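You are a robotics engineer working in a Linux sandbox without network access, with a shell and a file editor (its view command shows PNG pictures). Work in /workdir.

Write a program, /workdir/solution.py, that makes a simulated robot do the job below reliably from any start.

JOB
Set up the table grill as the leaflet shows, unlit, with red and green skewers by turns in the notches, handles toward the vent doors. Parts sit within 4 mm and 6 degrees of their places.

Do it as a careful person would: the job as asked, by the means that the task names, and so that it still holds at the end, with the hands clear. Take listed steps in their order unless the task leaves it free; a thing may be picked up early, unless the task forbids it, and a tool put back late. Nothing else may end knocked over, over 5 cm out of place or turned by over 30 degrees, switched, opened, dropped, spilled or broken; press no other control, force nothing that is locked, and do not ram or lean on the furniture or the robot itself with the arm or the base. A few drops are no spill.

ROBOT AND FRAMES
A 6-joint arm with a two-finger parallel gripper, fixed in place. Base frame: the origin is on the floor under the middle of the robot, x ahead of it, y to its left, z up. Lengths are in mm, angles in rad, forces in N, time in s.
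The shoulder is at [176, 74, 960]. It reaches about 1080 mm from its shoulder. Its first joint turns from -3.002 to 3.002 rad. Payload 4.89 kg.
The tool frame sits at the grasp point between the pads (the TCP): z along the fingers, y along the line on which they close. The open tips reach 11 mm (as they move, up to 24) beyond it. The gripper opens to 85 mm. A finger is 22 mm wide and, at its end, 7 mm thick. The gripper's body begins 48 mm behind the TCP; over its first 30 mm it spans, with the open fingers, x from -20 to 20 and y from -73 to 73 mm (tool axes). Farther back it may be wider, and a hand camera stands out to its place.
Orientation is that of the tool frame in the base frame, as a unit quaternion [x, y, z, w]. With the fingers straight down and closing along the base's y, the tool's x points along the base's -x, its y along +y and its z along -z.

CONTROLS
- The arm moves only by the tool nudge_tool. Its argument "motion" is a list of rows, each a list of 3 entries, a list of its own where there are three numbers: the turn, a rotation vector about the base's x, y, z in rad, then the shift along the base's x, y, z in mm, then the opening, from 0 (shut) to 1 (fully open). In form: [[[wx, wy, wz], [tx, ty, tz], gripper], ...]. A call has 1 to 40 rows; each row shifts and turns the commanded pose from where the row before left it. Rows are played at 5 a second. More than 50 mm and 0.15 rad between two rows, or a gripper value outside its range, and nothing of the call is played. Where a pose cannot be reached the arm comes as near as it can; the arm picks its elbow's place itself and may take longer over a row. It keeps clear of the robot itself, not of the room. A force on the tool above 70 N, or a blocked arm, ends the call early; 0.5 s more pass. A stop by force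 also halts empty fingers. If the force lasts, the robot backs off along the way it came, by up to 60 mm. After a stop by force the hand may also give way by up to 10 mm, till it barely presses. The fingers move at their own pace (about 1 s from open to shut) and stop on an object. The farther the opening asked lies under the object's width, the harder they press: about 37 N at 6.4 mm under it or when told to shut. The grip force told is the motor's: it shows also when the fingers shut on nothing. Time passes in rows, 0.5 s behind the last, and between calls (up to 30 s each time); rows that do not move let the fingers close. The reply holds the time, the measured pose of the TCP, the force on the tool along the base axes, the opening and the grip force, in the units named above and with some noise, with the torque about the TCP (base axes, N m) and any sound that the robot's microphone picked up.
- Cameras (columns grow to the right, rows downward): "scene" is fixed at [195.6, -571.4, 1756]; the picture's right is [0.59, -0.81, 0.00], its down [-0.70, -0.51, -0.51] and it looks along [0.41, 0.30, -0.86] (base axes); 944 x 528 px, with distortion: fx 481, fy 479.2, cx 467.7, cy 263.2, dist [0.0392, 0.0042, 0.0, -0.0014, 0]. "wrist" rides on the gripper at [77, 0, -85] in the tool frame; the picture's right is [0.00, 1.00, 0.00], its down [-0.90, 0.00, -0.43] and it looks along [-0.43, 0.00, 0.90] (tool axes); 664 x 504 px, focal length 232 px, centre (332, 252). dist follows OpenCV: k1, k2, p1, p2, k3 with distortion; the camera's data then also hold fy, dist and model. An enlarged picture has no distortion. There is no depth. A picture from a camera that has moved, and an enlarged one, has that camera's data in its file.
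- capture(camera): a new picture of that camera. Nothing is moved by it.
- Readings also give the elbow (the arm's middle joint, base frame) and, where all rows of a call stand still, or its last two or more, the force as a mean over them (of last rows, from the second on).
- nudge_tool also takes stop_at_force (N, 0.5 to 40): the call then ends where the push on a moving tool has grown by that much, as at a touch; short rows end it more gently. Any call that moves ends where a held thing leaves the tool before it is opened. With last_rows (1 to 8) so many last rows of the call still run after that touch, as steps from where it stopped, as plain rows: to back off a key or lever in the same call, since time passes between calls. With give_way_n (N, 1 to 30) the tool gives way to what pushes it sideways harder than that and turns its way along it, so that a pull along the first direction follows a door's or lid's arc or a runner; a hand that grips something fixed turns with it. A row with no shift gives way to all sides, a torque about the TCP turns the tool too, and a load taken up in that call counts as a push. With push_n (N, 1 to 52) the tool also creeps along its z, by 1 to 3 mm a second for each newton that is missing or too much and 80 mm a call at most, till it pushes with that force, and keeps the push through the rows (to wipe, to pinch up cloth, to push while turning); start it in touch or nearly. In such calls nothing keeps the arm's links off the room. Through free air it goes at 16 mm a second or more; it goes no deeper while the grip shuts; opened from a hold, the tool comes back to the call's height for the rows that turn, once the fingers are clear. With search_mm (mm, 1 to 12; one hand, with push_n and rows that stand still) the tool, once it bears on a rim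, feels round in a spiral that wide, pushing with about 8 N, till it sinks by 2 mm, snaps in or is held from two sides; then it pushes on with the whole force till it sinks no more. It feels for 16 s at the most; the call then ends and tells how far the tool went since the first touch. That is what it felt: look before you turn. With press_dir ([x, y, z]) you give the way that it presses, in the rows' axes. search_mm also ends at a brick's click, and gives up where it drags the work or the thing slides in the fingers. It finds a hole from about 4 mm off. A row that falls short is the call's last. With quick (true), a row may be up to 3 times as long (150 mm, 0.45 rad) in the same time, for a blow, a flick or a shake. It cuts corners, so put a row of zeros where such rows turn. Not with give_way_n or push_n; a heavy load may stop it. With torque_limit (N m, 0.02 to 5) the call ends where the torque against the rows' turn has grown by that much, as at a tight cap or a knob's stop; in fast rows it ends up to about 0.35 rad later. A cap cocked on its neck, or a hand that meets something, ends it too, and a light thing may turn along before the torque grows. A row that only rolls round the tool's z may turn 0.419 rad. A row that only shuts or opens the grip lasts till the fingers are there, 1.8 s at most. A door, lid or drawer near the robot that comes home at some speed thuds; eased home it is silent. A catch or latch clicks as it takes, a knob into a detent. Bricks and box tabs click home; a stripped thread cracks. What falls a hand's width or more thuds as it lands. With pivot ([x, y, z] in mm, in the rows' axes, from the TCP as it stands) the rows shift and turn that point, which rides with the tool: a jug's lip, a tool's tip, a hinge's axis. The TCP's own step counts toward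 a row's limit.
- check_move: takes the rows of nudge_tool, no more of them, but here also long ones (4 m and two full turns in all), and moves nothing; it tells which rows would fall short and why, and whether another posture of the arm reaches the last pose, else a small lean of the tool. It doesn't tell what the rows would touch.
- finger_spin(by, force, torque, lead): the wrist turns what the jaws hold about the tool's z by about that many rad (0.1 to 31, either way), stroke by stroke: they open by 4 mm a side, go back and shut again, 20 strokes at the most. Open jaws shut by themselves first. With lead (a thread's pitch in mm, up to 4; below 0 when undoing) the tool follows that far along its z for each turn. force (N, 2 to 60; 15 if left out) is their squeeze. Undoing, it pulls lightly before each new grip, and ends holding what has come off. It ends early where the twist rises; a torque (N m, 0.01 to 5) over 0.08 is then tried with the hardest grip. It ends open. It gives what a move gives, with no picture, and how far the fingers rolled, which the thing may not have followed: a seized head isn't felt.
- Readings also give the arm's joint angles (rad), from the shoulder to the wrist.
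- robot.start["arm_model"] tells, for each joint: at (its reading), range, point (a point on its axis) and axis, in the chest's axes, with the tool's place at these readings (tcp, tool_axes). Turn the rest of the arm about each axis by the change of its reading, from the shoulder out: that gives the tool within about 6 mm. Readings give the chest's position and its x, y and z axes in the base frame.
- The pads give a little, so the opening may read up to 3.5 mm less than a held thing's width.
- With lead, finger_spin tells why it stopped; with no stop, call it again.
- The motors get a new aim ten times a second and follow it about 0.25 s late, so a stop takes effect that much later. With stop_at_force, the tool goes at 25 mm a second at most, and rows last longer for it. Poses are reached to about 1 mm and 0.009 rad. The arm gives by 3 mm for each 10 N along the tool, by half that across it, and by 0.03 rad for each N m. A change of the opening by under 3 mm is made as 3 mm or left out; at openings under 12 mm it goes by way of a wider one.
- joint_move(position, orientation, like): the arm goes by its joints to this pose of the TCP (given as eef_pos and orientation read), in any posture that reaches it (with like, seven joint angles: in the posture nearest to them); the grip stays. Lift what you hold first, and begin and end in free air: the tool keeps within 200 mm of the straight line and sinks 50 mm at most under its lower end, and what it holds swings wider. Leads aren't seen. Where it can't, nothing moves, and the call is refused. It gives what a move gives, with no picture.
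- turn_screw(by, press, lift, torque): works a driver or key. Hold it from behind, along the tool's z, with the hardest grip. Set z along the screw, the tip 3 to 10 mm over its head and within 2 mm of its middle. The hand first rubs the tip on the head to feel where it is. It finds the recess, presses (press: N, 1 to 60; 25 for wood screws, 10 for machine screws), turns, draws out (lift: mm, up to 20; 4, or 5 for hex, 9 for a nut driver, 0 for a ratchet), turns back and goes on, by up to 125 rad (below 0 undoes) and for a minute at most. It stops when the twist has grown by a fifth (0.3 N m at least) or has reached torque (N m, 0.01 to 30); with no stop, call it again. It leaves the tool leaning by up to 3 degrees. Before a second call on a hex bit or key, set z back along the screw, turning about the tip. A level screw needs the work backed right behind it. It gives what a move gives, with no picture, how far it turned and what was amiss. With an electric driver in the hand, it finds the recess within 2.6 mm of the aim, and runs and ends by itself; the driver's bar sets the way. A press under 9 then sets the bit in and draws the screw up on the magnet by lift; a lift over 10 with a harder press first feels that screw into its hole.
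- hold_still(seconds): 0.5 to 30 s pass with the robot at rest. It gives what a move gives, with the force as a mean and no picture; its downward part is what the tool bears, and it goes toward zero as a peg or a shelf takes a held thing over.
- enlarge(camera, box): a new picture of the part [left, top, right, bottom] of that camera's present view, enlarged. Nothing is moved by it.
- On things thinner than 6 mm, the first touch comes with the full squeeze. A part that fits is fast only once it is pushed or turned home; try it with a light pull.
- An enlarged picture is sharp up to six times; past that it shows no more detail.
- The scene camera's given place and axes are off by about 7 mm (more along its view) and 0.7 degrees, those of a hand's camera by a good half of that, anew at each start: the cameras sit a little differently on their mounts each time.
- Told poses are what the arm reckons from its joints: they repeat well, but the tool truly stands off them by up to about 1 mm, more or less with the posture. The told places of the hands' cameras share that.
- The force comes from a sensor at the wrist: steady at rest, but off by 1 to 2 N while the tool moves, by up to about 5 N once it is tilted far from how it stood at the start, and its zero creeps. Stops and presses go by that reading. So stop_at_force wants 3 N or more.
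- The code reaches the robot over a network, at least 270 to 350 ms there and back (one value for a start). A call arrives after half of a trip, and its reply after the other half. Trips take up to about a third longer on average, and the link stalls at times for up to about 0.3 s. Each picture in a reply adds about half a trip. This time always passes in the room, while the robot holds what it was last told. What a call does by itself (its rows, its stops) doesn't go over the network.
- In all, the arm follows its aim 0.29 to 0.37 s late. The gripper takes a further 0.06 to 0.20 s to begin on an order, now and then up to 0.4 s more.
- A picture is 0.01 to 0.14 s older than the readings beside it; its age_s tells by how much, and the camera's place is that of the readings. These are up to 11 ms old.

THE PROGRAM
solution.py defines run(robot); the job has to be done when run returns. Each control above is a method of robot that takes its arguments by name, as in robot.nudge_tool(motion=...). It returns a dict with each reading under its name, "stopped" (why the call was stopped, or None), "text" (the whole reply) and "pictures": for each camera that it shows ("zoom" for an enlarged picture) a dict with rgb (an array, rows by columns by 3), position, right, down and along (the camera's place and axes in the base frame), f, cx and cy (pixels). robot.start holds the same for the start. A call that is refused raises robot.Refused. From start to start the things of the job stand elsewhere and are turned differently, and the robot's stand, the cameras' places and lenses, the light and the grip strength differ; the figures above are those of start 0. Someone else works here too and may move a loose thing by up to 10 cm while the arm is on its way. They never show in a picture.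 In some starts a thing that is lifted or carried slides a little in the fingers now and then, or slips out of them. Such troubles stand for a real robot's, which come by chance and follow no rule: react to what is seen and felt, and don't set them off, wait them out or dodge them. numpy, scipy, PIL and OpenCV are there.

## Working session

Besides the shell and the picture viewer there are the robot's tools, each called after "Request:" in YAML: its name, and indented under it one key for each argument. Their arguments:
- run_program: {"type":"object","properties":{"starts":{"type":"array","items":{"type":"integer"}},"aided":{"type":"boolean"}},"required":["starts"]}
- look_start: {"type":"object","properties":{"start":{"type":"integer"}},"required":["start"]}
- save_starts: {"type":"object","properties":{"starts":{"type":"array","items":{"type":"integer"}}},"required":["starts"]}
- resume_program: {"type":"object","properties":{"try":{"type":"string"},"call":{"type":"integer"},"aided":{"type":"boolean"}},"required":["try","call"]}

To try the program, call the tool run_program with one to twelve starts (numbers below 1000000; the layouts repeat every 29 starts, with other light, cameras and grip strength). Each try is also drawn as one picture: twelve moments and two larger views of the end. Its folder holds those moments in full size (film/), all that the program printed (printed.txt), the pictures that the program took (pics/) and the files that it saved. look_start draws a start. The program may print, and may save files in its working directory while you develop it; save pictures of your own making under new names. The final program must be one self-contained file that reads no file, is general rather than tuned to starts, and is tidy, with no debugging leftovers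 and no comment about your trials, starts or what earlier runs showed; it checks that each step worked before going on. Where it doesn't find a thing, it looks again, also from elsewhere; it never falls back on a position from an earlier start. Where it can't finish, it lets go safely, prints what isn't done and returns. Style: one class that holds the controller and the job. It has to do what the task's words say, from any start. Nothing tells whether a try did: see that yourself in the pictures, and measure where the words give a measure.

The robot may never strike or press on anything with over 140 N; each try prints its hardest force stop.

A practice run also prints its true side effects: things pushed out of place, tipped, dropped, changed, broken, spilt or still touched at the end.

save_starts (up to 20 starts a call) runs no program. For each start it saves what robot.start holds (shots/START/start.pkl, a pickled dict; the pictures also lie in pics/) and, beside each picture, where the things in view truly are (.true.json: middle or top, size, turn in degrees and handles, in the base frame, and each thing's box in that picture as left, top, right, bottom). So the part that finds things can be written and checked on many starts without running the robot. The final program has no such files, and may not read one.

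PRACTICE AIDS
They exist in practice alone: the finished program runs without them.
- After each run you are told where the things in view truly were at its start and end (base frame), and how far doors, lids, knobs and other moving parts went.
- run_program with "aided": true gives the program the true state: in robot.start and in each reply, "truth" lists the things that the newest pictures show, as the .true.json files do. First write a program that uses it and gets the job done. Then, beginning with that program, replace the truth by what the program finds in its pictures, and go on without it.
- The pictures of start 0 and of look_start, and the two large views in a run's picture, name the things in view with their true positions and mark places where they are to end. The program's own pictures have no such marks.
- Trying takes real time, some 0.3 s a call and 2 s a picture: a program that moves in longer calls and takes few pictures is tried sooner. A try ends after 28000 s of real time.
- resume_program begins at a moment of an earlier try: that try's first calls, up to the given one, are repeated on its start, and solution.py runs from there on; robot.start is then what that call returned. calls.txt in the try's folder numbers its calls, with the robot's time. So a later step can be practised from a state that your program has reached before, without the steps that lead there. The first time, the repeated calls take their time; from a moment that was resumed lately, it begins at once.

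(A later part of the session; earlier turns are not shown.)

```bash
cd /workdir && cmp solution.py tmp/clean_r046.py && echo same && wc -l solution.py && python -m py_compile solution.py && echo compiled && grep -nE "open\(|pickle|truth|imwrite|np\.save|np\.load|TODO|debug" solution.py; grep -nE "^class |^def |^import |^from " solution.py; grep -n "#" solution.py | head -60
```

```text
same
1720 solution.py
compiled
7:import functools
8:import itertools
9:from types import SimpleNamespace as Record
11:import cv2
12:import numpy as np
13:from numpy.linalg import inv, norm
14:from scipy.spatial import ConvexHull
15:from scipy.spatial.transform import Rotation
23:def pose(axes=np.eye(3), place=(0, 0, 0)):
29:def shift(x=0.0, y=0.0, z=0.0):
33:def twist(six):
38:def turn(axis, degrees):
42:def carry(frame, points):
46:def spin(a, b):
51:def apart(a, b):
57:def slant(direction):
62:def heading(direction):
66:def unit(vectors):
75:def block(x0, x1, y0, y1, z0, z1):
79:def drum(radius, z0, z1, sides=16):
84:def solid(bodies):
90:def skin(bodies, step):
103:def depths(body, points):
109:def distance(a, b, into, most):
123:def hides(body, points, eye, slack):
136:def line(a, b, step=5.0, radius=0.0):
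143:def rod(a, b, radius, step=5.0):
147:def loop(corners, step=5.0):
151:def oblong(x0, x1, y0, y1, z, step=5.0):
155:def cage(x0, x1, y0, y1, z0, z1, step=5.0):
160:def hoop(frame, radius, count=32):
166:def patch(colour, xs, ys, zs):
170:def model(edges, bodies, spots=(), rests=(np.eye(4),), twins=(np.eye(4),), span=360, axle=None, skin_step=5.0):
182:def grounded(bodies, frame):
194:def grill_model():
223:def rim_model():
232:def pan_model():
240:def grate_model():
253:def log_model():
265:def door_model():
278:def rail_model():
288:def notch_model():
294:def pot_model():
302:def skewer_model(colour):
322:def mat_model():
334:def leaflet_model():
352:def alike(kind, other):
363:def tip_reach(width):
368:def link(a, b, radius, half_depth):
375:def hand_model(width):
400:def posture(tool, shoulder):
419:def crossings(start, goal):
431:def raised(frame, height):
437:def pinches(width, centres, yaws=(0, 180), leans=(0,), reaches=(5,), rolls=(0,), best_lean=0, cost=0.0, gentle=False,
451:def knob_grips(leans):
456:def edge_grips(width, axes):
495:def sweeps(skewer):
510:def pushes(thing, ground):
526:def stage(kind, seat, mouth, tight=False, standoff=0.0, lifts=(0,), margins=(5, 3, 2)):
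545:def make_view(picture, mount=np.eye(4), width=None):
563:def project(view, points):
568:def blank(mask, view, bodies, frame):
574:def free_pixels(view):
582:def tints(view):
601:def sample(image, pixels):
606:def in_sight(view, points, covers):
620:def outline(edges, frame, eye):
627:def match(view, edges, frame, covers, reach):
658:def misfit(found, frame, reach):
669:def jacobian(points, slope, frame):
674:def firmness(spread):
679:def refine(shape, start, views, covers, spread, reaches=(4, 2.5, 1.5, 1), axes=None):
698:def evidence(shape, frame, views, covers):
714:def agreement(shape, frame, views, covers):
720:def rivalry(shape, frame, views, covers, chance):
735:def make_chart(views, ground, area, cell=2.5, masked=(), margin=135):
747:def layer(chart, height):
780:def template(shape, rest):
793:def sweep(shape, chart, count, floors=(0,), variants=1, taken=()):
833:def nearest_twin(shape, frame, other):
838:def offset(shape, frame, other):
847:def overlap(a, b, margin=0.0):
858:def calibrate(views, grill, mount, reaches):
897:class GrillJob:
1719:def run(robot):
21:# ---------------------------------------------------------------- poses
73:# ---------------------------------------------------------------- convex bodies
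133:# ---------------------------------------------------------------- wire models
134:# An edge point is a row: place, direction, and the radius of the rod whose outline it marks.
357:# ---------------------------------------------------------------- the hand
395:# ---------------------------------------------------------------- the arm
435:# ---------------------------------------------------------------- grips and seats
543:# ---------------------------------------------------------------- pictures
729:# ---------------------------------------------------------------- searching a top
879:# ---------------------------------------------------------------- the job
913:    # ------------------------------------------------------------ moving
1017:    # ------------------------------------------------------------ room to move
1061:    # ------------------------------------------------------------ looking
1276:    # ------------------------------------------------------------ planning
1421:    # ------------------------------------------------------------ handling
1567:    # ------------------------------------------------------------ the steps
```

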